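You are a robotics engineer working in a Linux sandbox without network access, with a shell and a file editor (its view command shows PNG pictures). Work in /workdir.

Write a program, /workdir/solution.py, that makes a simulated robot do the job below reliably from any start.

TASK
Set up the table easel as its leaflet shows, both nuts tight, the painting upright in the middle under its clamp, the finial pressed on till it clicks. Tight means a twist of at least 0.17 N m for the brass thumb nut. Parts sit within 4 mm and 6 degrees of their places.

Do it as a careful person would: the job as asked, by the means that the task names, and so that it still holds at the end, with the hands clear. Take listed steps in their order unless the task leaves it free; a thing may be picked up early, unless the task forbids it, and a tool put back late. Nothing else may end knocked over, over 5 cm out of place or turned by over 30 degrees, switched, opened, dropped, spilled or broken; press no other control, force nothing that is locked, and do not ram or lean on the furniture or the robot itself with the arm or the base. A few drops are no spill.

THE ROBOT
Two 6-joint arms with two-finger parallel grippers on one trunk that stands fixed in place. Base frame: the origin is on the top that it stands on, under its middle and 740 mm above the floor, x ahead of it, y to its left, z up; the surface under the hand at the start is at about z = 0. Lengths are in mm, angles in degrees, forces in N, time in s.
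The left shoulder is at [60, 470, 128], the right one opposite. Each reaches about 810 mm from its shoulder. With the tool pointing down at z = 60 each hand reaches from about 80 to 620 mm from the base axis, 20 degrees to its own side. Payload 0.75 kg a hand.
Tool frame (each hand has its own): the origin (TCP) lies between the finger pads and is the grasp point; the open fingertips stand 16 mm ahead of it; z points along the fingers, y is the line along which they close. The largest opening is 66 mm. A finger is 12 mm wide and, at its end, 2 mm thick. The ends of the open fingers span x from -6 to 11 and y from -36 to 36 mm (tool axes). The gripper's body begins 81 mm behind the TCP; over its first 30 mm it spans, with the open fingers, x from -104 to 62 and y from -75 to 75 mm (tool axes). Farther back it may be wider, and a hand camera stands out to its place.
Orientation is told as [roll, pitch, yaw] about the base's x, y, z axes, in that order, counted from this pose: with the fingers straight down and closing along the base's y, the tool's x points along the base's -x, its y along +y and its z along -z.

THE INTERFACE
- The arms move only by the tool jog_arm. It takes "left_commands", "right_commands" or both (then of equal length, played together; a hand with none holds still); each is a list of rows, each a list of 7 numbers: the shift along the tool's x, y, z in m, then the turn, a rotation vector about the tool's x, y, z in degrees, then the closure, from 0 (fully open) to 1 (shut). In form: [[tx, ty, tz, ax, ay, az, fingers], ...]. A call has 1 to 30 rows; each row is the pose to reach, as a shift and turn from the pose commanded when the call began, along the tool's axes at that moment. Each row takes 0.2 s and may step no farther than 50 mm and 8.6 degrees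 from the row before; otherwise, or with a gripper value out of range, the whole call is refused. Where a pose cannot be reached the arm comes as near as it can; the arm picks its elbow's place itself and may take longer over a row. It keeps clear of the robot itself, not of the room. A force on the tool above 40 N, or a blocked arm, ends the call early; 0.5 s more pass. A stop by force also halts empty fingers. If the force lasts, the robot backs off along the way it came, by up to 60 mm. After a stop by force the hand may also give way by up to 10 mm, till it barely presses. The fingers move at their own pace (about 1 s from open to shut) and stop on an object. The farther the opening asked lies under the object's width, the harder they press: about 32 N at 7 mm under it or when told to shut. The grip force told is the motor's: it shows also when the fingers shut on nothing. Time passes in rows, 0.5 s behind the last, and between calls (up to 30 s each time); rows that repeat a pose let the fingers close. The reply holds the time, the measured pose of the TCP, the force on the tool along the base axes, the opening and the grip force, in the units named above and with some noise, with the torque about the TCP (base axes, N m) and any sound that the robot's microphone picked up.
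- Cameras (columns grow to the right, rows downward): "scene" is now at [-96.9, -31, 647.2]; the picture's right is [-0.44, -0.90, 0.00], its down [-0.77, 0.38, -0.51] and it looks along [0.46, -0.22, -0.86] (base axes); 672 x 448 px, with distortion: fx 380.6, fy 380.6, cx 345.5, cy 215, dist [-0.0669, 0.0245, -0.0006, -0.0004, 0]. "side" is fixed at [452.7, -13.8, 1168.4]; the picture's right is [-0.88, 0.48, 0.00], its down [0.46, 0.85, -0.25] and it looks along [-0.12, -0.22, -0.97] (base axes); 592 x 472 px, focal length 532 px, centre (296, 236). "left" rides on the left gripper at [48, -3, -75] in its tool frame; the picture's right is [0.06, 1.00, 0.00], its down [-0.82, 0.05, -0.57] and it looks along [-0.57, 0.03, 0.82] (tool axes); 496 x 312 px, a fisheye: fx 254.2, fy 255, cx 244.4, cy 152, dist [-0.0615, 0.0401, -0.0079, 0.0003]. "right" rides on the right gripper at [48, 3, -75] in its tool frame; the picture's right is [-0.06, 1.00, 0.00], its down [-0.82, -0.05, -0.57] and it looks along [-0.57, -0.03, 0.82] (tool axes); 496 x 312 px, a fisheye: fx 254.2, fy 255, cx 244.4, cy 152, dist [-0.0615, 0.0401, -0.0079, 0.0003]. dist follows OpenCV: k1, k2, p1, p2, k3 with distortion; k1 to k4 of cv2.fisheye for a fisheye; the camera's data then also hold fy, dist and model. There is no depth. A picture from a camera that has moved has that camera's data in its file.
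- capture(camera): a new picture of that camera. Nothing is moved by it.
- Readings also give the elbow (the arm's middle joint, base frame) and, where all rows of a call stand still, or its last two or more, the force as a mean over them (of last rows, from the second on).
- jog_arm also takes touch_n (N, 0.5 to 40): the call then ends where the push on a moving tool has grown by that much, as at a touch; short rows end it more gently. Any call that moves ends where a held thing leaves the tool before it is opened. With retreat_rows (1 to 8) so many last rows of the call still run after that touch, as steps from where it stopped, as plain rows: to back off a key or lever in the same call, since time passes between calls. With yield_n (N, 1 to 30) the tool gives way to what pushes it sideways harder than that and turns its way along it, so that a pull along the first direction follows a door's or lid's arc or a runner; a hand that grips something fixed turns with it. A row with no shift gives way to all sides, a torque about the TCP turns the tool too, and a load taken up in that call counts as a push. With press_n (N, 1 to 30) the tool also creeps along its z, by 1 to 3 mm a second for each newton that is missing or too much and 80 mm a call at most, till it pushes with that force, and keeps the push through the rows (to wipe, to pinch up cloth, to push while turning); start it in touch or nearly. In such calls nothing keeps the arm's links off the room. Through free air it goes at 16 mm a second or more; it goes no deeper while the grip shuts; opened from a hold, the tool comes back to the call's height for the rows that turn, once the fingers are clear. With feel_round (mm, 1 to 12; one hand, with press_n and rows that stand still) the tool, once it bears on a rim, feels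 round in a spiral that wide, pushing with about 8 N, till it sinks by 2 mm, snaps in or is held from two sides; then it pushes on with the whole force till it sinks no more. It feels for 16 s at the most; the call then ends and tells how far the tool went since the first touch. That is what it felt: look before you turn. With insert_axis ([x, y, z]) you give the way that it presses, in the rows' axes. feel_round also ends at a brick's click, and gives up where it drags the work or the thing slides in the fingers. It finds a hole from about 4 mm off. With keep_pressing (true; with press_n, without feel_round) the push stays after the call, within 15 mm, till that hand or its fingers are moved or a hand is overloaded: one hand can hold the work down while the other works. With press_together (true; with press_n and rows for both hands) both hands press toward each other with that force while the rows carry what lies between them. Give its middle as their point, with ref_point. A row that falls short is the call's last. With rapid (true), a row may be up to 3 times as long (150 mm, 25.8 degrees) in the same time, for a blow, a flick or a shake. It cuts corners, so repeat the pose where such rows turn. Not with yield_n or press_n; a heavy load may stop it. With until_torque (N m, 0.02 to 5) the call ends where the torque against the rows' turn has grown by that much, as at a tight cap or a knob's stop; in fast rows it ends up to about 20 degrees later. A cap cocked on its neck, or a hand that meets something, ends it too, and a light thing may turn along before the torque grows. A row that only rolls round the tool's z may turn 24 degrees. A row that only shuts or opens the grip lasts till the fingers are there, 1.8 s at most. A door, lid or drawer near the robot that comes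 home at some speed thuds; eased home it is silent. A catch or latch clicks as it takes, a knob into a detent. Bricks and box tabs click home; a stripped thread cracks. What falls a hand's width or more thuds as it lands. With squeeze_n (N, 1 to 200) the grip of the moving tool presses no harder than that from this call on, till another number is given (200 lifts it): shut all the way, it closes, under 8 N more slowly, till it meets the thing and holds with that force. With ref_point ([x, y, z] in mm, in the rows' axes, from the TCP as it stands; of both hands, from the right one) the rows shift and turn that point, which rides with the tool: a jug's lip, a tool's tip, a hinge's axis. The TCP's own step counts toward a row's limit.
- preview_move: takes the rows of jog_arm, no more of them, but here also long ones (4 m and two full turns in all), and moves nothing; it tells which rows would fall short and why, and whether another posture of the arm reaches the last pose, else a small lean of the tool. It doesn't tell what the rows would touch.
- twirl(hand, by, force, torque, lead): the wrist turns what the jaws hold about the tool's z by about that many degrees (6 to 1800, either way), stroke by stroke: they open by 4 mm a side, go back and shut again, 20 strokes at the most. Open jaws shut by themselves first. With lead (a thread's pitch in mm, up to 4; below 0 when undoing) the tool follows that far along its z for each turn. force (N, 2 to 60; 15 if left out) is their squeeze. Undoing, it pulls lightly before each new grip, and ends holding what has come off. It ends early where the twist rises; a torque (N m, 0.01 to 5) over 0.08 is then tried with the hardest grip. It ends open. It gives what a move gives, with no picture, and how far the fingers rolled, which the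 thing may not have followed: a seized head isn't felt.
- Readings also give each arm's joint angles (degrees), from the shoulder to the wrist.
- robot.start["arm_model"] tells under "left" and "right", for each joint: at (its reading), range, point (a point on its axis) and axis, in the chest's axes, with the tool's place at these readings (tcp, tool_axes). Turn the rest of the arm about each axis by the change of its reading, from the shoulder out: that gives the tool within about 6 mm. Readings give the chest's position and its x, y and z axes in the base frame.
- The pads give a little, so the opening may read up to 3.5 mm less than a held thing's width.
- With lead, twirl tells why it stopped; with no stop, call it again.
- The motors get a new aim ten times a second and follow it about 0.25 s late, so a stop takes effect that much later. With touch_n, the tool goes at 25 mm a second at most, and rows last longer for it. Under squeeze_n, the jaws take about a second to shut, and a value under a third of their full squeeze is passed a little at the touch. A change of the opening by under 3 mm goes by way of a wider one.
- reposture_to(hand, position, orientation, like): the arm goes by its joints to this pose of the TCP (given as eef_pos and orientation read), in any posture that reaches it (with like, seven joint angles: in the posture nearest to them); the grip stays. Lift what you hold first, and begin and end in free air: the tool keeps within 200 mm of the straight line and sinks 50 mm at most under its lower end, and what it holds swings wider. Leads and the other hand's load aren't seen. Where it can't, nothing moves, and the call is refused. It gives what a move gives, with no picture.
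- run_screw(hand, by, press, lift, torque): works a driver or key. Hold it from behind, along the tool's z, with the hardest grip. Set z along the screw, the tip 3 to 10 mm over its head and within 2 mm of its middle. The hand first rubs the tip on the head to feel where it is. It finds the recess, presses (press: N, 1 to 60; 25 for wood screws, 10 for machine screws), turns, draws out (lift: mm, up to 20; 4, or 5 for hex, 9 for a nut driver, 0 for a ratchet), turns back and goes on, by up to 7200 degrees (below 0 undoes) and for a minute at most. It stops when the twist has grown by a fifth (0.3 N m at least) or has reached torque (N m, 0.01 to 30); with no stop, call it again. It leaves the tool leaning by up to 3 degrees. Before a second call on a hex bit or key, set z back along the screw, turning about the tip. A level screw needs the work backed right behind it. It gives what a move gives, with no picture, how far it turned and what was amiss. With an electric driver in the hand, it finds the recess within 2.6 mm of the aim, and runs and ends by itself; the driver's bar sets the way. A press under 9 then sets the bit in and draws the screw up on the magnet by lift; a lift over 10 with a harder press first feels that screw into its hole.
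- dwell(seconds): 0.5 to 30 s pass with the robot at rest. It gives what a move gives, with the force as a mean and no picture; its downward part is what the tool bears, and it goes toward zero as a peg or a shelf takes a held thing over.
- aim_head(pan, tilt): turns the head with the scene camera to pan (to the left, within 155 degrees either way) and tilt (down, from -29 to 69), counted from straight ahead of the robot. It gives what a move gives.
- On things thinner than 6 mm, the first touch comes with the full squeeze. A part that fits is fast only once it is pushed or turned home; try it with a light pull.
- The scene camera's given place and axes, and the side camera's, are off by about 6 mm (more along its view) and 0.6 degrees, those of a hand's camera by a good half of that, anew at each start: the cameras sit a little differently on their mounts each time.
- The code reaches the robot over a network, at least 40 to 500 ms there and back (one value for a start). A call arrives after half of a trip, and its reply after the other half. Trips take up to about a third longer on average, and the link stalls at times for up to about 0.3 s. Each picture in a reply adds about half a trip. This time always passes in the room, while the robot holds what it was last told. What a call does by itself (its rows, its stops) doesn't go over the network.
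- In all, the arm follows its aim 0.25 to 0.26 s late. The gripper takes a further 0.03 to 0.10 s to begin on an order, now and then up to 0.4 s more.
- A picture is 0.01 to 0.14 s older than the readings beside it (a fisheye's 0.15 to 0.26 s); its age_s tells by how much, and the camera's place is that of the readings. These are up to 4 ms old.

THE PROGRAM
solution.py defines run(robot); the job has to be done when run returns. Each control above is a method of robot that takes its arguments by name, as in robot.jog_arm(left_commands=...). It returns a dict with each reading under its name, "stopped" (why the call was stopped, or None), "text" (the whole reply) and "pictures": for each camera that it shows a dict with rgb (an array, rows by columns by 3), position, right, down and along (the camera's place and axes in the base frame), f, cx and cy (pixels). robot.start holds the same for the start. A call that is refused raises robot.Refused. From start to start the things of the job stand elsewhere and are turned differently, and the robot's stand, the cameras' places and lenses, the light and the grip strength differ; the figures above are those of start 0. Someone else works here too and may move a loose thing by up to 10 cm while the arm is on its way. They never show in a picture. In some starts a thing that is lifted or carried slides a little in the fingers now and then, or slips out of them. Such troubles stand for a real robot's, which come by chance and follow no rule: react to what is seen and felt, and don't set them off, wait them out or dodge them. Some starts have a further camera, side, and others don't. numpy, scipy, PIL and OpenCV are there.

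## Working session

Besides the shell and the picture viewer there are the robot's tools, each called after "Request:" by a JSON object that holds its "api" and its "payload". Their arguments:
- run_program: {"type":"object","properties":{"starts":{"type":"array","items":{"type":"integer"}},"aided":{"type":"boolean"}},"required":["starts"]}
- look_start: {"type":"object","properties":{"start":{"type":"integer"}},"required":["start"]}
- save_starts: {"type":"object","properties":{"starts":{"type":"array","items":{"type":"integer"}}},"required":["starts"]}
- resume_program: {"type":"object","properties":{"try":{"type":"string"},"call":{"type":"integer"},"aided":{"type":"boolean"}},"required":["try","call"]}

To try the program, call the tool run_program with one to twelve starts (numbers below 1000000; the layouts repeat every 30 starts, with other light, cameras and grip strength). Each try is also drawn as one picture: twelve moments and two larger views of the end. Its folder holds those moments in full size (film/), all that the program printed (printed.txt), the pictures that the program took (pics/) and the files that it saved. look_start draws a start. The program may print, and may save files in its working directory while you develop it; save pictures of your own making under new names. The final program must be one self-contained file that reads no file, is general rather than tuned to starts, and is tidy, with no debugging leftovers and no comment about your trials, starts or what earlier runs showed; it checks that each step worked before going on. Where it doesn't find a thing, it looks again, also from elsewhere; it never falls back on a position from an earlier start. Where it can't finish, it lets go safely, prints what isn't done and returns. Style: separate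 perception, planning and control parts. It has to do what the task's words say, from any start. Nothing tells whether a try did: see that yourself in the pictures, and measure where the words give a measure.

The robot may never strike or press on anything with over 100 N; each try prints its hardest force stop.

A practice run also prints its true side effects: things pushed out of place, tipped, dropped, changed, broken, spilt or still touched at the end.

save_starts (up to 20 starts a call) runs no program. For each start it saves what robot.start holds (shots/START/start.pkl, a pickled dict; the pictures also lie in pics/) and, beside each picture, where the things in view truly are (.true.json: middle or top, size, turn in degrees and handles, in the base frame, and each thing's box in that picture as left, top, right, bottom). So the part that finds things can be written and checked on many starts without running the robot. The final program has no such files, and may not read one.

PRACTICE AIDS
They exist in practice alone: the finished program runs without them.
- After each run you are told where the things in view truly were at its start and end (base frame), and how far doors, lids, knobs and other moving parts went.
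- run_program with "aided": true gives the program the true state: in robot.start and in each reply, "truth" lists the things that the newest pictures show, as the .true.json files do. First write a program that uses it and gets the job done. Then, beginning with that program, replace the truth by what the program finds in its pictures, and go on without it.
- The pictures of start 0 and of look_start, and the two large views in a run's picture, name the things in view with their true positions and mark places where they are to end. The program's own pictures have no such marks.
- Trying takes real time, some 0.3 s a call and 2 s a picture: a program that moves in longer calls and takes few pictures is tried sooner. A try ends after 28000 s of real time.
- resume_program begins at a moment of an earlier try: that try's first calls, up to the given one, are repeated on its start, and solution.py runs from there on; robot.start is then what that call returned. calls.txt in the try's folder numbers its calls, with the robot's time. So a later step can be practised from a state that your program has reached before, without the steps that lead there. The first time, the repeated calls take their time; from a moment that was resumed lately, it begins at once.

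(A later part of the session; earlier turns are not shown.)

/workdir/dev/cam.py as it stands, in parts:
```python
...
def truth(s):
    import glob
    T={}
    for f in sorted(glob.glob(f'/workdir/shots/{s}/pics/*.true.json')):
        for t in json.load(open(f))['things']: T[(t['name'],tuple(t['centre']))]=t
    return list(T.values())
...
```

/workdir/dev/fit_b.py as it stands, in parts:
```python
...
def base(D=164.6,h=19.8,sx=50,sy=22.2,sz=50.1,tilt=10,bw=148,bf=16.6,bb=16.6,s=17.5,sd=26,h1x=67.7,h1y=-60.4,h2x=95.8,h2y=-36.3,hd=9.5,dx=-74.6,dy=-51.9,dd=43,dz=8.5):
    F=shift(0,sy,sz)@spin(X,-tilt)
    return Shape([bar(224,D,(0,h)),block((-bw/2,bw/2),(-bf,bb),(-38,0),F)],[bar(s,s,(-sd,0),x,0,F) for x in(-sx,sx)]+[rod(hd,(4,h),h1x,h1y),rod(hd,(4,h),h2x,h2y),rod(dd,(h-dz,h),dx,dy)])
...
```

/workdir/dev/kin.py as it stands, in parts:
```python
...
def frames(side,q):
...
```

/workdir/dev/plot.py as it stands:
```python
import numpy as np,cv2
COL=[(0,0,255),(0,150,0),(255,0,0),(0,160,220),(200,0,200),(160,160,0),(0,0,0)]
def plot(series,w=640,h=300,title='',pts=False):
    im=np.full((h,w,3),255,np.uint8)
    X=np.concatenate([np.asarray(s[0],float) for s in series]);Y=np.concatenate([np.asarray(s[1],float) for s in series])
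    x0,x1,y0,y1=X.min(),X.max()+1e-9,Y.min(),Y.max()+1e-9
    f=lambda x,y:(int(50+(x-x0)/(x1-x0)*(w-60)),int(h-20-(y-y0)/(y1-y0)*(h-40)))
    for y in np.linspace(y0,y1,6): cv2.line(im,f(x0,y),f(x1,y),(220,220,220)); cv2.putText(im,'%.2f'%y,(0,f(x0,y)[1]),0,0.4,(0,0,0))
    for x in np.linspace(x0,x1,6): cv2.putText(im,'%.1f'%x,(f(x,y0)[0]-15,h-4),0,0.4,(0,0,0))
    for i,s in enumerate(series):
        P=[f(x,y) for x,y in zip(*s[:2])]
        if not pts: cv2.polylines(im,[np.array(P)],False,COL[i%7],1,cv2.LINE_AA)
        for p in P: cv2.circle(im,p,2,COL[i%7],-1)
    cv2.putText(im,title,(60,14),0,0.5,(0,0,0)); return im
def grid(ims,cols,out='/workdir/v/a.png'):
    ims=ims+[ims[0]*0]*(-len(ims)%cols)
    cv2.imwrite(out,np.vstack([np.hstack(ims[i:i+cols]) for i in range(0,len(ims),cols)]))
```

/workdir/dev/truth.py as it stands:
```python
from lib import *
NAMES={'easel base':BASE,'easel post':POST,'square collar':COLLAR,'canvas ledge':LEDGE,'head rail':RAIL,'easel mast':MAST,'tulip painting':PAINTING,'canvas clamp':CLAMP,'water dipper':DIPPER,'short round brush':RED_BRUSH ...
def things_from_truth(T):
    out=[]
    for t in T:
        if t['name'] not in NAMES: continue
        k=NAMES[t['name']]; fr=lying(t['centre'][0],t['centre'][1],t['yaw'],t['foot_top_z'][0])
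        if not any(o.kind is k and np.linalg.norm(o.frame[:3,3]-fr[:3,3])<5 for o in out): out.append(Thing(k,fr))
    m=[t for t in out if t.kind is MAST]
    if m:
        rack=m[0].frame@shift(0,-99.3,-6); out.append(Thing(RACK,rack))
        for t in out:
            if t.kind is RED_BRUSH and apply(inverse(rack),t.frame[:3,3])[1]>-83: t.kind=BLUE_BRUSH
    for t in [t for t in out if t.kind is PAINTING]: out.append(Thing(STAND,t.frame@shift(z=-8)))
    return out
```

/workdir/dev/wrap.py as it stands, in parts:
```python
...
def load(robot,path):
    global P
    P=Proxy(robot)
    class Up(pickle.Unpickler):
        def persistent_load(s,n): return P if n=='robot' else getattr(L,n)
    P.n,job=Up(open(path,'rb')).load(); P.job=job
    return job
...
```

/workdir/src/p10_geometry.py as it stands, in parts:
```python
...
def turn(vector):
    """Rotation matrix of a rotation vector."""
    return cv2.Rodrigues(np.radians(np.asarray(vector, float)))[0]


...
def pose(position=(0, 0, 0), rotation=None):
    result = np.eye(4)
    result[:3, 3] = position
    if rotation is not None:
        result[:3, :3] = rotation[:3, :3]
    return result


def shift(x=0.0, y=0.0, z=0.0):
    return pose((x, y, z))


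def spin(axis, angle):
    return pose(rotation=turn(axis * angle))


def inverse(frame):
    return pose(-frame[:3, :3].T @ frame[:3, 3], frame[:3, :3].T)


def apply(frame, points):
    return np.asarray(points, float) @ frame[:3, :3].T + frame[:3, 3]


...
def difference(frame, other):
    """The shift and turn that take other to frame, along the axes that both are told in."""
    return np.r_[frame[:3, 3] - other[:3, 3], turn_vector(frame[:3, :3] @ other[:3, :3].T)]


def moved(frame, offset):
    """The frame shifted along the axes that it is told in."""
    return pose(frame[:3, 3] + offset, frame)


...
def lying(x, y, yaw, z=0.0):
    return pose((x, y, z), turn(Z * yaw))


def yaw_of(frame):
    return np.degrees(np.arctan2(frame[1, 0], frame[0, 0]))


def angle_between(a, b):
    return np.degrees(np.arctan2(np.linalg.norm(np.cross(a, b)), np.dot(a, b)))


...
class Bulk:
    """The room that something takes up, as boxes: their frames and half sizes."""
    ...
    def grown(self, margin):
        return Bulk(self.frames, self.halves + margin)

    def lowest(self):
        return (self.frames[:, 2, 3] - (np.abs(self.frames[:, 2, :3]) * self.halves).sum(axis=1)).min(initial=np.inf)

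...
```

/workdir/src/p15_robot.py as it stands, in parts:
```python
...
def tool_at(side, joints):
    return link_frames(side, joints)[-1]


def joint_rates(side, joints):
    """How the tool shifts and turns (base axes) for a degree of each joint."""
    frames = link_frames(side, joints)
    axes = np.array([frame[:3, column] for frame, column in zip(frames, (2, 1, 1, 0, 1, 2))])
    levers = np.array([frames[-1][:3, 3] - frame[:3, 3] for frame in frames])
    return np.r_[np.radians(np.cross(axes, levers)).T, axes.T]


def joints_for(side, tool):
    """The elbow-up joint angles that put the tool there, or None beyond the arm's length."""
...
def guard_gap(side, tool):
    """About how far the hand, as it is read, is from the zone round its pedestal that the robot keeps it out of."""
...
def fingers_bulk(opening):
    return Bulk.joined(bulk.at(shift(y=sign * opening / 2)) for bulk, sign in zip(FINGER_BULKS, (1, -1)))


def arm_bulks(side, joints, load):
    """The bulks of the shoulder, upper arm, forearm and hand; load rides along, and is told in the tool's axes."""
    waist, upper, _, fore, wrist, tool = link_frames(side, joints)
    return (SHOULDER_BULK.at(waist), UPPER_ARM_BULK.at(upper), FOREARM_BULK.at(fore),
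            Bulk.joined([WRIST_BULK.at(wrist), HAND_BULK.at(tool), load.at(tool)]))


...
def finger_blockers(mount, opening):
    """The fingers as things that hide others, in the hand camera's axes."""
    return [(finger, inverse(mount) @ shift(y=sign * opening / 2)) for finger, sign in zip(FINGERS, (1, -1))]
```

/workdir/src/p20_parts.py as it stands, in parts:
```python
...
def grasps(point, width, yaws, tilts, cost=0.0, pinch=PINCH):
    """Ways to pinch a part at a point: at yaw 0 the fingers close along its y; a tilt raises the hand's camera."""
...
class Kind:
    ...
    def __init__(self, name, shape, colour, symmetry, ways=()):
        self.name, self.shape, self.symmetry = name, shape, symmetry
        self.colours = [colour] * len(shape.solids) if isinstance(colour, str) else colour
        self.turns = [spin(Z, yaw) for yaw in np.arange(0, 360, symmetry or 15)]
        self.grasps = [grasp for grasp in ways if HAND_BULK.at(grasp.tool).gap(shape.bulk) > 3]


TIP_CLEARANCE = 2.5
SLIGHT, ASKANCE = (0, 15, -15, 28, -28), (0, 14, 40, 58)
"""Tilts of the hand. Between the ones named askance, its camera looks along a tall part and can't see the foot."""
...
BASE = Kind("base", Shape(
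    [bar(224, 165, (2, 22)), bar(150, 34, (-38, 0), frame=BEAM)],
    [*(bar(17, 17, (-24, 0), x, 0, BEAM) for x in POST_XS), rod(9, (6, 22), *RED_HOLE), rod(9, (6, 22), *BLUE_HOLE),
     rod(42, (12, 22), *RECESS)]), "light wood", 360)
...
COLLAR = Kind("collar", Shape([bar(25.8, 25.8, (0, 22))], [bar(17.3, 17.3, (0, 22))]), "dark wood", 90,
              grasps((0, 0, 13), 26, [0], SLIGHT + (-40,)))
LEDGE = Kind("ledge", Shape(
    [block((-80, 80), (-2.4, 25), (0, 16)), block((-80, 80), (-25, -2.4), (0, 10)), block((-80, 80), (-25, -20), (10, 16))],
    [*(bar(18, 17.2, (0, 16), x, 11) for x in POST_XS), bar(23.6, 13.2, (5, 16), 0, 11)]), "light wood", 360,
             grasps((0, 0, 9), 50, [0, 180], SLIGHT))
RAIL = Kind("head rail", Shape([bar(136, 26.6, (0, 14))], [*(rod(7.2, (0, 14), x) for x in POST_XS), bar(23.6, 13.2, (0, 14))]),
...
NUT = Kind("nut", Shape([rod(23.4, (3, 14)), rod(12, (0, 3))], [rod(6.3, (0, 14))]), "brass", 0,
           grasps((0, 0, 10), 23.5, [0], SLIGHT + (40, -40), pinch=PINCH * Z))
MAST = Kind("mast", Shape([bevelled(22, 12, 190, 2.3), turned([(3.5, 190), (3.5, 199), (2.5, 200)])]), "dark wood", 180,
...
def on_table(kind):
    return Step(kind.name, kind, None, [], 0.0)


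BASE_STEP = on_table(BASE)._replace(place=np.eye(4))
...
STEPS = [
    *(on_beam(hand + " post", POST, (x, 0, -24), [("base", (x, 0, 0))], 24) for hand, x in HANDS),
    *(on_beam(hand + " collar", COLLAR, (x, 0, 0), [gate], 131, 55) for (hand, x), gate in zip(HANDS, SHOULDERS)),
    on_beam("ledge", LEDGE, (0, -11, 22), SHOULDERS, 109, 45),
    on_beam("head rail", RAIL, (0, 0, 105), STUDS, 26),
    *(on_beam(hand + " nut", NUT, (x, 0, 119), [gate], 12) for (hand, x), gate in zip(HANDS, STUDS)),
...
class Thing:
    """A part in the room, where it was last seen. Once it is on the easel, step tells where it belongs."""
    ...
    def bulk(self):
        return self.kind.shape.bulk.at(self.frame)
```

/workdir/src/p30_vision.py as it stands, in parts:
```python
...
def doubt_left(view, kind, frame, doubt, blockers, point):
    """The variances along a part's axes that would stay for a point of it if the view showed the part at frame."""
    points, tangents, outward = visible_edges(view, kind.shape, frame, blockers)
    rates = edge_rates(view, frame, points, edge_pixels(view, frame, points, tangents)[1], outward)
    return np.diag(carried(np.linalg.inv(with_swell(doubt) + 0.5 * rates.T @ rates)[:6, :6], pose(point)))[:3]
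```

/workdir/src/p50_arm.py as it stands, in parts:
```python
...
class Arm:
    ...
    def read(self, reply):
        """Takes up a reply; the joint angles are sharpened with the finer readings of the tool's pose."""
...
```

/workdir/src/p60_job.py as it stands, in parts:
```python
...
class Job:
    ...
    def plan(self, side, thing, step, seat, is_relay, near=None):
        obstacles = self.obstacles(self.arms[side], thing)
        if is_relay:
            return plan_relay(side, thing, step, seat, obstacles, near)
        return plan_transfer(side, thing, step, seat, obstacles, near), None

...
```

```bash
cd /workdir && cat > src/p40_plan.py <<'EOF'
# ----------------------------------------------------------------------------
# Planning: grasps, seats, viewpoints and routes that the arm reaches and that touch nothing
# ----------------------------------------------------------------------------
PARKED = np.array([0.0, -12, 82, 0, 106, 0])
HOVER, PICK_PLAY, RELEASE_PLAY, ROUTE_MARGIN = 25.0, 18.0, 11.0, 18.0
PECK_ABOVE, PECK_BELOW, PECK_INSIDE = 3.0, -4.0, -6.5

Choice = collections.namedtuple("Choice", "cost label")
Plan = collections.namedtuple("Plan", "cost grasp tool spot", defaults=(None, None, None))
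"""How to pick a part: the grasp and the tool's pose for it; and the spot on the table, if it has to go by way of one."""
NO_CHOICE, NO_PLAN = Choice(np.inf, None), Plan(np.inf)


def posture(side, tool):
    """The joint angles for a pose of the tool, if they lie within their ranges."""
    joints = joints_for(side, tool)
    if joints is not None and np.all(joints > JOINT_RANGES[:, 0]) and np.all(joints < JOINT_RANGES[:, 1]):
        return joints
    return None


def strain(joints):
    """A cost that grows toward the ends of the joints' ranges."""
    spare = np.minimum(joints - JOINT_RANGES[:, 0], JOINT_RANGES[:, 1] - joints)
    return np.sum(3 * np.exp(-spare / (8, 6, 10, 15, 7, 15))) + abs(joints[3]) / 150 + abs(joints[5]) / 400


def sweep(side, start, end):
    """About how far (mm) the hand's outer parts go between two postures."""
    step = np.abs(joint_rates(side, (start + end) / 2) @ (end - start))
    return np.linalg.norm(step[:3]) + 2.6 * np.linalg.norm(step[3:])


def opening_for(width, play):
    return min(width + play, FULL_OPENING)


def clear_height(kind, in_hand, up=Z):
    """How far the fingers have to rise to be clear of a part that they stood round; up is told in its axes."""
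    level = pose(rotation=Rotation.align_vectors([Z], [up])[0].as_matrix())
    top = -kind.shape.bulk.at(POINTING_DOWN @ level).lowest()
    return top - fingers_bulk(0).at(level @ inverse(in_hand)).lowest() + 10


def clear_above(thing, tool):
    """The pose from which the tool comes down to a grasp."""
    up = thing.frame[:3, 2] if thing.step else Z
    return moved(tool, up * clear_height(thing.kind, inverse(tool) @ thing.frame, up @ thing.frame[:3, :3]))


def as_built(thing):
    """Takes points from where they are meant to be, in the base's axes, to where this part on the easel has them."""
    return thing.frame @ inverse(thing.step.place)


def seat_for(step, easel):
    """Where the part has to go, as the parts that guide it really stand."""
    corners = 10.0 * np.array(list(itertools.product((-1, 1), repeat=3)))
    meant = np.concatenate([point + corners for _, point in step.gates])
    found = np.concatenate([apply(as_built(easel[guide]), point + corners) for guide, point in step.gates])
    rotation = Rotation.align_vectors(found - found.mean(axis=0), meant - meant.mean(axis=0))[0].as_matrix()
    return pose(found.mean(axis=0) - rotation @ meant.mean(axis=0), rotation) @ step.place


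def gate_frame(step, index, easel):
    guide, point = step.gates[index]
    return pose(apply(as_built(easel[guide]), point), seat_for(step, easel))


def mouth_frame(step, index, height):
    """The frame on the part that passes along a gate's z, while it is so high over the gate.

    A part with two gates side by side takes them one by one: it see-saws about its other end.
    """
    mouths = [apply(inverse(step.place), point) * (1, 1, 0) for _, point in step.gates]
    across = mouths[index - 1] - mouths[index]
    rise = (PECK_INSIDE if index else PECK_ABOVE) - height
    return pose(mouths[index], turn(np.degrees(np.cross(Z, across) * rise / (across @ across + 1))))


def blockers_for(seen, things, to_camera):
    return [(thing.kind.shape, to_camera @ thing.frame) for thing in things if thing is not seen]


class Planner:
    """Plans for one arm among obstacles; offsets are what its joints' readings are off by."""

    def __init__(self, side, offsets, obstacles):
        self.side, self.offsets, self.obstacles = side, offsets, obstacles

    def room_round(self, joints, load):
        """The least gap from the arm and its load (told in the tool's axes) to things, the table and the arm itself."""
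        shoulder, upper, fore, hand = arm_bulks(self.side, joints, load)
        return min(Bulk.joined([upper, fore, hand]).gap(self.obstacles), hand.gap(Bulk.joined([shoulder, upper])),
                   hand.lowest(), guard_gap(self.side, tool_at(self.side, joints - self.offsets)) + 1)

    def crowding(self, joints, opening):
        """A cost that grows as the arm and its fingers come near things, endless where they might touch."""
        arm_gap, fingers = self.room_round(joints, Bulk()), fingers_bulk(opening).at(tool_at(self.side, joints))
        if arm_gap < 3 or fingers.lowest() < 0.5:
            return np.inf
        finger_gap = fingers.gap(self.obstacles)
        return np.inf if finger_gap < 0.5 else 4 * np.exp(-arm_gap / 10) + 2 * np.exp(-finger_gap / 4)

    def cheapest(self, ways, opening):
        """The best of some ways, each given as a cost, the poses of the tool that it takes and a label."""
        reached = []
        for cost, tools, label in ways:
            postures = (posture(self.side, tool) for tool in tools)
            postures = list(itertools.takewhile(lambda joints: joints is not None, postures))
            if len(postures) == len(tools):
                reached.append((cost + max(map(strain, postures)), postures, label))
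        best = NO_CHOICE
        for cost, postures, label in sorted(reached, key=lambda way: way[0]):
            total = cost
            for joints in postures:
                if total < best.cost:
                    total = max(total, cost + self.crowding(joints, opening))
            if total < best.cost:
                best = Choice(total, label)
        return best

    def pick(self, thing, grasp, near=None):
        """Which of the part's like turns to grasp it in; the label is the tool's pose."""
        ways = []
        for like in thing.kind.turns:
            tool = thing.frame @ like @ grasp.tool
            if tool[2, 2] < -0.2:
                swing = 0.0 if near is None else np.linalg.norm(difference(tool, near)[3:]) / 60
                shunned = sum(6 * np.exp(-np.linalg.norm(difference(tool, failed)) / 10) for failed in thing.failed_picks)
                ways.append((grasp.cost + swing + shunned, (tool, clear_above(thing, tool)), tool))
        return self.cheapest(ways, opening_for(grasp.width, PICK_PLAY))

    def first_look(self, thing, plan):
        """A posture for a look at a part, drawn back from the pose above it as there is room."""
        above = clear_above(thing, plan.tool)
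        looks = [(0.0, above @ shift(z=-45)), (1.0, moved(above, 45 * Z)), (2.0, above @ shift(z=-22)), (4.0, above)]
        choice = self.cheapest([(cost, [tool], tool) for cost, tool in looks], opening_for(plan.grasp.width, PICK_PLAY))
        return posture(self.side, above if choice.label is None else choice.label)

    def seating(self, step, seat, in_hand, width, near=None):
        """In which of its like turns to put the part on, and how high to let go; the label holds the two."""
        ways, hand = [], inverse(in_hand)
        clear = max(step.entry + HOVER, clear_height(step.kind, in_hand))
        for like, release in itertools.product(step.kind.turns, np.arange(0, step.slide + 1, 5)):
            tools = [seat @ shift(z=height) @ like @ hand for height in (release, (release + clear) / 2, clear)]
            swing = 0.0 if near is None else np.linalg.norm(difference(tools[-1], near)[3:]) / 30
            ways.append((swing + release / 15, tools, (like, release)))
        return self.cheapest(ways, opening_for(width, RELEASE_PLAY))

    def transfer(self, thing, step, seat, near=None, dearest=SURE_GRASP):
        """The best grasp that serves both to pick the part and to put it on its seat."""
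        best = NO_PLAN
        for grasp in thing.kind.grasps:
            if grasp.cost < best.cost and grasp.cost <= dearest:
                pick = self.pick(thing, grasp, near)
                if pick.cost < best.cost:
                    cost = pick.cost + self.seating(step, seat, inverse(grasp.tool), grasp.width).cost
                    best = min(best, Plan(cost, grasp, pick.label), key=lambda plan: plan.cost)
        return best

    def free_spots(self, kind):
        """Frames for a part on the open table within this arm's reach, the handiest for the right arm first."""
        spots = []
        for x, y in itertools.product(range(150, 421, 30), range(-510, 151, 30)):
            frame = lying(x, y, -90)
            gap = kind.shape.bulk.at(frame).gap(self.obstacles)
            away = {side: np.hypot(*(frame[:2, 3] - SHOULDER[side][:2])) for side in SIDES}
            if gap > 35 and away[self.side] < 640:
                spots.append((abs(away["right"] - 400) / 4 - gap, frame))
        spots = [frame for _, frame in sorted(spots, key=lambda spot: spot[0])[:30:3]]
        return [spot @ spin(Z, yaw) for spot in spots for yaw in ((0, 30, -30) if kind.symmetry > 90 else (0,))]

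    def relay(self, thing, step, seat, finisher, near=None):
        """A plan to set the part down where the finisher's arm can get a grasp that suits its seat."""
        picks = [(self.pick(thing, grasp, near), grasp) for grasp in thing.kind.grasps]
        picks = sorted((pair for pair in picks if pair[0].label is not None), key=lambda pair: pair[0].cost)[:4]
        best = NO_PLAN
        for spot in self.free_spots(thing.kind) if picks else ():
            for pick, grasp in picks:
                cost = pick.cost + self.seating(on_table(thing.kind), spot, inverse(grasp.tool), grasp.width).cost
                if cost < best.cost - 0.5:
                    cost += finisher.transfer(Thing(thing.kind, spot), step, seat).cost
                    best = min(best, Plan(cost, grasp, pick.label, spot), key=lambda plan: plan.cost)
                    break
        return best

    def lookout(self, step, seat, in_hand, load, easel, lens):
        """A posture near the one above the seat from which the guiding parts show best past the held one."""
        above = seat @ shift(z=step.entry + HOVER) @ inverse(in_hand)
        axes, mount = (easel["base"].frame @ step.place)[:3, :3], NOMINAL_MOUNT[self.side]
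        best = Choice(np.inf, posture(self.side, above))
        for offset in sorted(itertools.product((-70, -35, 0, 35, 70), (-70, -45, -22, 0, 22, 45), (0, 40)), key=np.linalg.norm):
            tool = moved(above, axes @ offset)
            joints, cost = posture(self.side, tool), np.linalg.norm(offset) / 500
            if cost + 0.1 > best.cost or joints is None or self.room_round(joints, load) < 9:
                continue
            to_camera = inverse(tool @ mount)
            cost += strain(joints) / 30
            for guide, point in ((easel[name], point) for name, point in step.gates):
                blockers = [*blockers_for(guide, easel.values(), to_camera), *lens.blockers,
                            (step.kind.shape, inverse(mount) @ in_hand)]
                point = apply(inverse(guide.step.place), point)
                cost += np.sqrt(doubt_left(lens, guide.kind, to_camera @ guide.frame, PLAY, blockers, point)[:2].sum())
            if cost < best.cost:
                best = Choice(cost, joints)
        return best.label

    def viewpoints(self, target, distances, margin=35):
        """Postures from which the hand's camera sees a point from above, beyond the fingers."""
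        sight, result = turn(Y * -18) @ Z, []
        for yaw, roll, tilt in itertools.product(range(0, 360, 30), (-25, 0, 25), (-20, 0, 25, 50)):
            rotation = (spin(Z, yaw) @ spin(X, roll) @ POINTING_DOWN @ spin(Y, tilt))[:3, :3]
            for distance in distances:
                position = target - rotation @ (NOMINAL_MOUNT[self.side][:3, 3] + distance * sight)
                joints = posture(self.side, pose(position, rotation))
                if (rotation @ sight)[2] < -0.7 and joints is not None and strain(joints) < 2.2:
                    if self.room_round(joints, fingers_bulk(FULL_OPENING)) > margin:
                        result.append(joints)
                        break
        return result

    def overlook(self, start, spot):
        """A posture near start from which the hand's camera looks steeply down on a spot, or None."""
        def cost(joints):
            eye = (tool_at(self.side, joints) @ NOMINAL_MOUNT[self.side])[:3, 3]
            return angle_between(eye - spot, Z) / 15 + strain(joints) + sweep(self.side, start, joints) / 500

        return min(self.viewpoints(spot, (300, 360)), key=cost, default=None)

    def inspections(self, start, thing, easel, lens):
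        """Postures near start from which the camera sees the base and how high a part sits on the easel, the best first."""
        postures, choices = self.viewpoints(apply(thing.frame, thing.kind.shape.centre), (170, 230)), []
        for joints in sorted(postures, key=lambda joints: sweep(self.side, start, joints))[:24]:
            to_camera = inverse(tool_at(self.side, joints) @ NOMINAL_MOUNT[self.side])
            cost = sweep(self.side, start, joints) / 900 + strain(joints) / 10
            for seen, doubt, axes in ((thing, STUCK, [2]), (easel["base"], ROUGH, [0, 1])):
                blockers = blockers_for(seen, easel.values(), to_camera) + finger_blockers(NOMINAL_MOUNT[self.side], FULL_OPENING)
                cost += np.sqrt(doubt_left(lens, seen.kind, to_camera @ seen.frame, doubt, blockers, (0, 0, 0))[axes].sum())
            choices.append(Choice(cost, joints))
        return [choice.label for choice in sorted(choices, key=lambda choice: choice.cost)]

    def route(self, start, goal, load):
        """Postures from start to goal, to be joined in the joints; None if no way is found."""
        ends = [(joints, self.room_round(joints, load)) for joints in (start, goal)]

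        def is_free(joints):
            needed = min(ROUTE_MARGIN, *(gap - 1.5 + 0.12 * sweep(self.side, end, joints) for end, gap in ends))
            return self.room_round(joints, load) > needed

        def is_open(a, b):
            count = int(sweep(self.side, a, b) / 16) + 2
            shares = sorted(np.arange(1, count) / count, key=lambda share: (round(share * count) % 4, abs(share - 0.5)))
            return all(is_free(a + share * (b - a)) for share in shares)

        if is_open(start, goal):
            return [start, goal]
        routes = [[[start]], [[goal]]]
        for via in self.detours(start, goal):
            if is_free(via):
                joined = [next((route + [via] for route in half[:4] if is_open(route[-1], via)), None) for half in routes]
                if all(joined):
                    return joined[0] + joined[1][-2::-1]
                for half, route in zip(routes, joined):
                    if route:
                        half.insert(1, route)
        return None

    def detours(self, start, goal):
        """Postures to go by: first those raised over the two ends and between them, then others at random."""
        for rise, share in itertools.product((50, 110, 180), (0.5, 0, 1)):
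            joints = posture(self.side, moved(tool_at(self.side, start + share * (goal - start)), Z * rise))
            if joints is not None:
                yield joints
        chance = np.random.default_rng(0)
        for count in range(250):
            joints = start + chance.uniform() * (goal - start) + (0, -8, -8, 0, 0, 0)
            joints = joints + chance.normal(size=6) * (12, 14, 14, 8, 16, 12) * (0.6 + count / 150)
            yield np.clip(joints, *JOINT_RANGES.T)
EOF
python3 - <<'EOF'
p='/workdir/src/p20_parts.py'; s=open(p).read()
s=s.replace("""        self.turns = [spin(Z, yaw) for yaw in np.arange(0, 360, symmetry or 15)]
        self.grasps = [grasp for grasp in ways if HAND_BULK.at(grasp.tool).gap(shape.bulk) > 3]
""","""        self.turns = [spin(Z, yaw) for yaw in np.arange(0, 360, symmetry or 7.5)]
        self.grasps = sorted((grasp for grasp in ways if HAND_BULK.at(grasp.tool).gap(shape.bulk) > 3),
                             key=lambda grasp: grasp.cost)
""")
s=s.replace("TIP_CLEARANCE = 2.5\n",'''TIP_CLEARANCE, SURE_GRASP = 2.5, 3.9
"""How far the fingertips keep off the table; and the cost over which a grasp serves only to shift a part on the table."""
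''')
s=s.replace("""             grasps((0, 0, 9), 50, [0, 180], SLIGHT))""","""             [grasp for x, cost in ((0, 0), (-45, 4), (45, 4)) for grasp in grasps((x, 0, 9), 50, [0, 180], SLIGHT, cost)])""")
s=s.replace("""           grasps((0, 0, 10), 23.5, [0], SLIGHT + (40, -40), pinch=PINCH * Z))""",
"""           grasps((0, 0, 10), 23.5, [0], SLIGHT + (40,), pinch=PINCH * Z)
           + grasps((0, 0, 10), 23.5, [0], (15, 22, 30, 40), 1, pinch=np.array([4.0, 0, 11]))
           + grasps((0, 0, 9), 23.5, [0], (10, 15, 20, 25, 32), 4, pinch=np.array([7.0, 0, 13])))""")
open(p,'w').write(s)
EOF
cat > dev/t_plan.py <<'EOF'
import sys,time; sys.path.insert(0,'/workdir/dev')
from lib import *
from truth import things_from_truth
for s in map(int,sys.argv[1:]) if len(sys.argv)>1 else range(30):
    things=things_from_truth(C.truth(s)); base=[t for t in things if t.kind is BASE][0]; base.step=BASE_STEP; easel={'base':base}; out=[]; t0=time.time()
    fix=Bulk.joined([FIXTURES,Bulk.of([(-600,900),(-900,-592 if s%30 in (10,13,14,16,17,23,24,28) else -640),(0,1200)])])
    def pl(side,th,give=0): return Planner(side,np.zeros(6),Bulk.joined([fix,*arm_bulks('left' if side=='right' else 'right',PARKED,fingers_bulk(66))]+[t.bulk.grown(0 if t.step else -give) for t in things if t is not th]))
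    for st in STEPS:
        seat=seat_for(st,easel); opts=[]; loose=[t for t in things if t.kind is st.kind and t.step is None]
        for give in (0,3,6):
            for rel,side in ((0,'right'),(0,'left'),(1,'right'),(1,'left')):
                extra=3.5*rel+1.5*(side=='left')
                for th in loose:
                    if min((o[0] for o in opts),default=np.inf)>extra+2+st.slide/10:
                        p=pl(side,th,give).relay(th,st,seat,pl('right',th)) if rel else pl(side,th,give).transfer(th,st,seat)
                        opts.append((p.cost+extra,th,side,p))
            if min((o[0] for o in opts),default=0)<np.inf: break
        if not opts: out.append('?'); th=Thing(st.kind,seat); things.append(th)
        else:
            c,th,side,p=min(opts,key=lambda o:o[0])
            if c==np.inf: out.append('%s:NONE'%st.kind.name[:3])
            else:
                g=p.grasp.tool; tilt=np.degrees(np.arctan2(g[2,0],-g[2,2]))
                if c>5.5 and (st.kind not in (COLLAR,LEDGE) or c>9) or side=='left' or give or p.spot is not None: out.append('%s%s%s%s:%.1f/%d'%(st.kind.name[:3],'(L)'*(side=='left'),'(R)'*(p.spot is not None),'(give%d)'%give*(give>0),c,round(tilt)))
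        th.frame,th.step=seat,st; easel[st.name]=th
    print(s,' '.join(out),'%.0fs'%(time.time()-t0),flush=True)
EOF
export OMP_NUM_THREADS=1; (python3 dev/t_plan.py $(seq 0 14) > /tmp/a.txt 2>&1 &  python3 dev/t_plan.py $(seq 15 29) > /tmp/b.txt 2>&1; wait); cat /tmp/a.txt /tmp/b.txt
```

```text
0 cla(L)(R):7.7/0 9s
1 nut(R)(give3):13.1/15 cla(L)(R):7.3/0 16s
2 cla:6.8/28 8s
3 pai(L):5.8/66 7s
4 pai:NONE cla:6.8/-28 9s
5 nut(R):13.0/25 cla(L)(R):7.4/0 15s
6 cla(L)(R):7.6/0 10s
7  6s
8  6s
9 pai:NONE 6s
10 pai(L):5.2/54 cla(L)(R):9.8/28 8s
11 pai:5.9/54 cla(L)(R):7.4/0 9s
12 cla:6.2/28 8s
13 col:NONE cla(L)(R):7.7/0 7s
14 pai(L):5.3/54 cla(L)(R):8.0/0 6s
15  7s
16 cla(L)(R):8.5/0 8s
17 nut:5.7/22 pai(L):5.0/54 cla(L)(R):7.9/0 16s
18 pai(L):6.6/66 cla(L)(R):7.9/0 9s
19 nut:NONE pai(L)(R):7.4/-12 11s
20  6s
21  7s
22  6s
23 cla(L)(R):9.1/0 8s
24 cla(L)(R):8.2/0 8s
25  6s
26 nut(R)(give6):13.0/15 cla(L)(R):7.7/0 17s
27 pai:6.1/66 cla(L)(R):7.4/0 9s
28 cla(L)(R):8.4/0 8s
29 pai(L):5.5/54 cla(L)(R):8.1/0 7s
```

```bash
cd /workdir && cat > dev/why.py <<'EOF'
import sys; sys.path.insert(0,'/workdir/dev')
from lib import *
def why(th,things,fixtures,side='right',top=4,grasps=None,offsets=0):
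    out=[]
    named=[(t.kind.name,t.bulk) for t in things if t is not th]+[('fix%d'%i,Bulk(fixtures.frames[i:i+1],fixtures.halves[i:i+1])) for i in range(len(fixtures.frames))]
    for g in grasps or th.kind.grasps:
        for like in th.kind.turns:
            tool=th.frame@like@g.tool
            if tool[2,2]>-.2: continue
            worst=(99,'')
            for k,t in enumerate((tool,clear_above(th,tool))):
                q=posture(side,t)
                if q is None: worst=(-99,'reach%d %s'%(k,None if joints_for(side,t) is None else joints_for(side,t).round())); break
                sh,up,fo,ha=arm_bulks(side,q,Bulk()); fi=fingers_bulk(opening_for(g.width,PICK_PLAY)).at(t)
                c=[(b.gap(o)+e,'%s-%s@%d'%(n,m,k)) for n,b,e in(('upper',up,0),('fore',fo,0),('hand',ha,0),('fingers',fi,2.5)) for m,o in named]+[(guard_gap(side,tool_at(side,q-offsets))+1,'guard@%d'%k),(ha.gap(Bulk.joined([sh,up])),'self@%d'%k),(ha.lowest(),'table'),(fi.lowest()+2.5,'ftable')]
                c=sorted(c)[:2]; worst=min(worst,(c[0][0],c[0][1]+' then %.1f %s'%c[1]))
            out.append((worst[0],'tilt %d yaw %d w %d c %.1f: %.1f %s'%(np.degrees(np.arctan2(g.tool[2,0],-g.tool[2,2])),yaw_of(tool),g.width,g.cost,*worst)))
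    for _,o in sorted(out,reverse=True)[:top]: print('  ',side,o)
if __name__=='__main__':
    st=STEPS[int(sys.argv[2])]
    if sys.argv[1].isdigit():
        from truth import things_from_truth
        things=things_from_truth(C.truth(int(sys.argv[1]))); fix=FIXTURES; base=[t for t in things if t.kind is BASE][0]; offs={s:0 for s in SIDES}
        for s in STEPS[:int(sys.argv[2])]:
            t=next((t for t in things if t.kind is s.kind and t.step is None),None)
            if t and not(s.kind is st.kind): t.step,t.frame=s,base.frame@s.place
    else:
        import wrap as W
        class R: start={}
        job=W.load(R,f'/workdir/runs/{sys.argv[1]}/ck_{sys.argv[2]}.pkl'); things,fix=job.room.things,job.room.fixtures; offs={s:job.arms[s].offsets for s in SIDES}
    for th in things:
        if th.kind is st.kind and th.step is None:
            print(th.frame[:3,3].round(),round(yaw_of(th.frame)))
            for side in SIDES[:1+(th.frame[1,3]>-200)]: why(th,things,fix,side,offsets=offs[side])
EOF
python3 dev/why.py 4 9; python3 dev/why.py 9 9; python3 dev/why.py 13 3;  python3 dev/why.py 19 7; python3 dev/why.py 26 7
```

```text
[512.   2.   8.] -111
   right tilt 65 yaw 69 w 14 c 1.9: 1.6 fore-mast@0 then 11.4 hand-mast@0
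   right tilt 53 yaw 69 w 14 c 1.5: -0.3 fore-mast@0 then 20.9 hand-mast@0
   right tilt 7 yaw 69 w 14 c 0.2: -99.0 reach0 None
   right tilt 7 yaw -111 w 14 c 0.2: -99.0 reach0 None
   left tilt 7 yaw 69 w 14 c 0.2: -99.0 reach0 None
   left tilt 7 yaw -111 w 14 c 0.2: -99.0 reach0 None
   left tilt 65 yaw 69 w 14 c 1.9: -99.0 reach0 None
   left tilt 65 yaw -111 w 14 c 1.9: -99.0 reach1 [ -25.   64.   16.  -66.   91. -101.]
[519.  30.   8.] -112
   right tilt 53 yaw 68 w 14 c 1.5: -37.1 fore-mast@0 then -5.0 hand-mast@0
   right tilt 65 yaw 68 w 14 c 1.9: -50.5 fore-mast@0 then -9.6 hand-mast@0
   right tilt 7 yaw 68 w 14 c 0.2: -99.0 reach0 None
   right tilt 7 yaw -112 w 14 c 0.2: -99.0 reach0 None
   left tilt 7 yaw 68 w 14 c 0.2: -99.0 reach0 None
   left tilt 7 yaw -112 w 14 c 0.2: -99.0 reach0 None
   left tilt 65 yaw 68 w 14 c 1.9: -99.0 reach0 None
   left tilt 65 yaw -112 w 14 c 1.9: -99.0 reach1 [-22.  63.  17. -66.  94. -99.]
[ 378. -108.    0.] -88
   right tilt 27 yaw 92 w 26 c 0.8: 0.6 fingers-painting@0 then 1.6 fingers-base@0
   right tilt -40 yaw -88 w 26 c 2.2: 0.5 hand-post@1 then 7.7 fingers-painting@1
   right tilt -28 yaw -88 w 26 c 1.6: -2.7 fingers-painting@0 then 1.6 fingers-base@0
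   right tilt 14 yaw 92 w 26 c 0.4: -9.6 fingers-painting@0 then 2.0 fingers-base@0
   left tilt -40 yaw 92 w 26 c 2.2: -11.2 hand-painting@1 then -10.1 fingers-painting@1
   left tilt 27 yaw -88 w 26 c 0.8: -16.1 hand-painting@1 then -11.1 fingers-painting@1
   left tilt -28 yaw 92 w 26 c 1.6: -17.7 hand-painting@0 then -11.1 fingers-painting@0
   left tilt 27 yaw 92 w 26 c 0.8: -99.0 reach0 None
[380. -16.   0.] -81
   right tilt 0 yaw 8 w 26 c 0.0: 8.5 ftable then 12.9 hand-painting@0
   right tilt 14 yaw 8 w 26 c 0.4: 7.1 ftable then 22.6 fingers-base@0
   right tilt 27 yaw 8 w 26 c 0.8: 6.3 ftable then 14.5 hand-post@0
   right tilt -28 yaw -171 w 26 c 1.6: 5.8 ftable then 17.6 hand-painting@0
   left tilt 0 yaw 8 w 26 c 0.0: 8.5 ftable then 12.9 hand-painting@0
   left tilt 14 yaw 8 w 26 c 0.4: 7.1 ftable then 17.5 hand-post@0
   left tilt 14 yaw -81 w 26 c 0.4: 7.1 ftable then 9.0 hand-painting@0
   left tilt -15 yaw 99 w 26 c 0.8: 6.7 hand-painting@1 then 11.5 fingers-painting@1
[ 135. -360.    0.] -14
   right tilt 9 yaw -96 w 23 c 4.3: 5.7 ftable then 7.6 guard@0
   right tilt 9 yaw -134 w 23 c 4.3: 5.7 ftable then 7.7 guard@0
   right tilt 9 yaw -126 w 23 c 4.3: 5.7 ftable then 13.9 guard@0
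   right tilt 9 yaw -119 w 23 c 4.3: 5.7 ftable then 19.9 guard@0
[ 176. -445.    0.] 4
   right tilt 14 yaw 176 w 23 c 4.4: -3.6 hand-red brush@0 then 0.9 guard@0
   right tilt -15 yaw -11 w 23 c 0.8: -4.0 guard@0 then -1.6 hand-red brush@0
   right tilt 14 yaw 176 w 23 c 1.4: -4.2 hand-red brush@0 then -2.5 guard@0
   right tilt 14 yaw -176 w 23 c 0.4: -4.7 hand-red brush@0 then -2.7 hand-blue brush@0
[ 194. -373.    0.] -10
   right tilt 0 yaw 20 w 23 c 0.0: 5.5 ftable then 6.0 guard@0
   right tilt 0 yaw 12 w 23 c 0.0: 5.5 ftable then 6.0 guard@0
   right tilt 0 yaw -160 w 23 c 0.0: 5.5 ftable then 10.7 hand-red brush@0
   right tilt 0 yaw -152 w 23 c 0.0: 5.5 ftable then 10.7 hand-red brush@0
[ 171. -421.    0.] 3
   right tilt -15 yaw 2 w 23 c 0.8: 0.1 guard@0 then 5.0 ftable
   right tilt 14 yaw -139 w 23 c 4.4: -1.9 guard@1 then 6.4 hand-red brush@1
   right tilt 24 yaw -132 w 23 c 4.7: -2.8 hand-red brush@0 then -1.0 guard@0
   right tilt -28 yaw 47 w 23 c 1.6: -3.7 guard@0 then -2.9 hand-red brush@0
```

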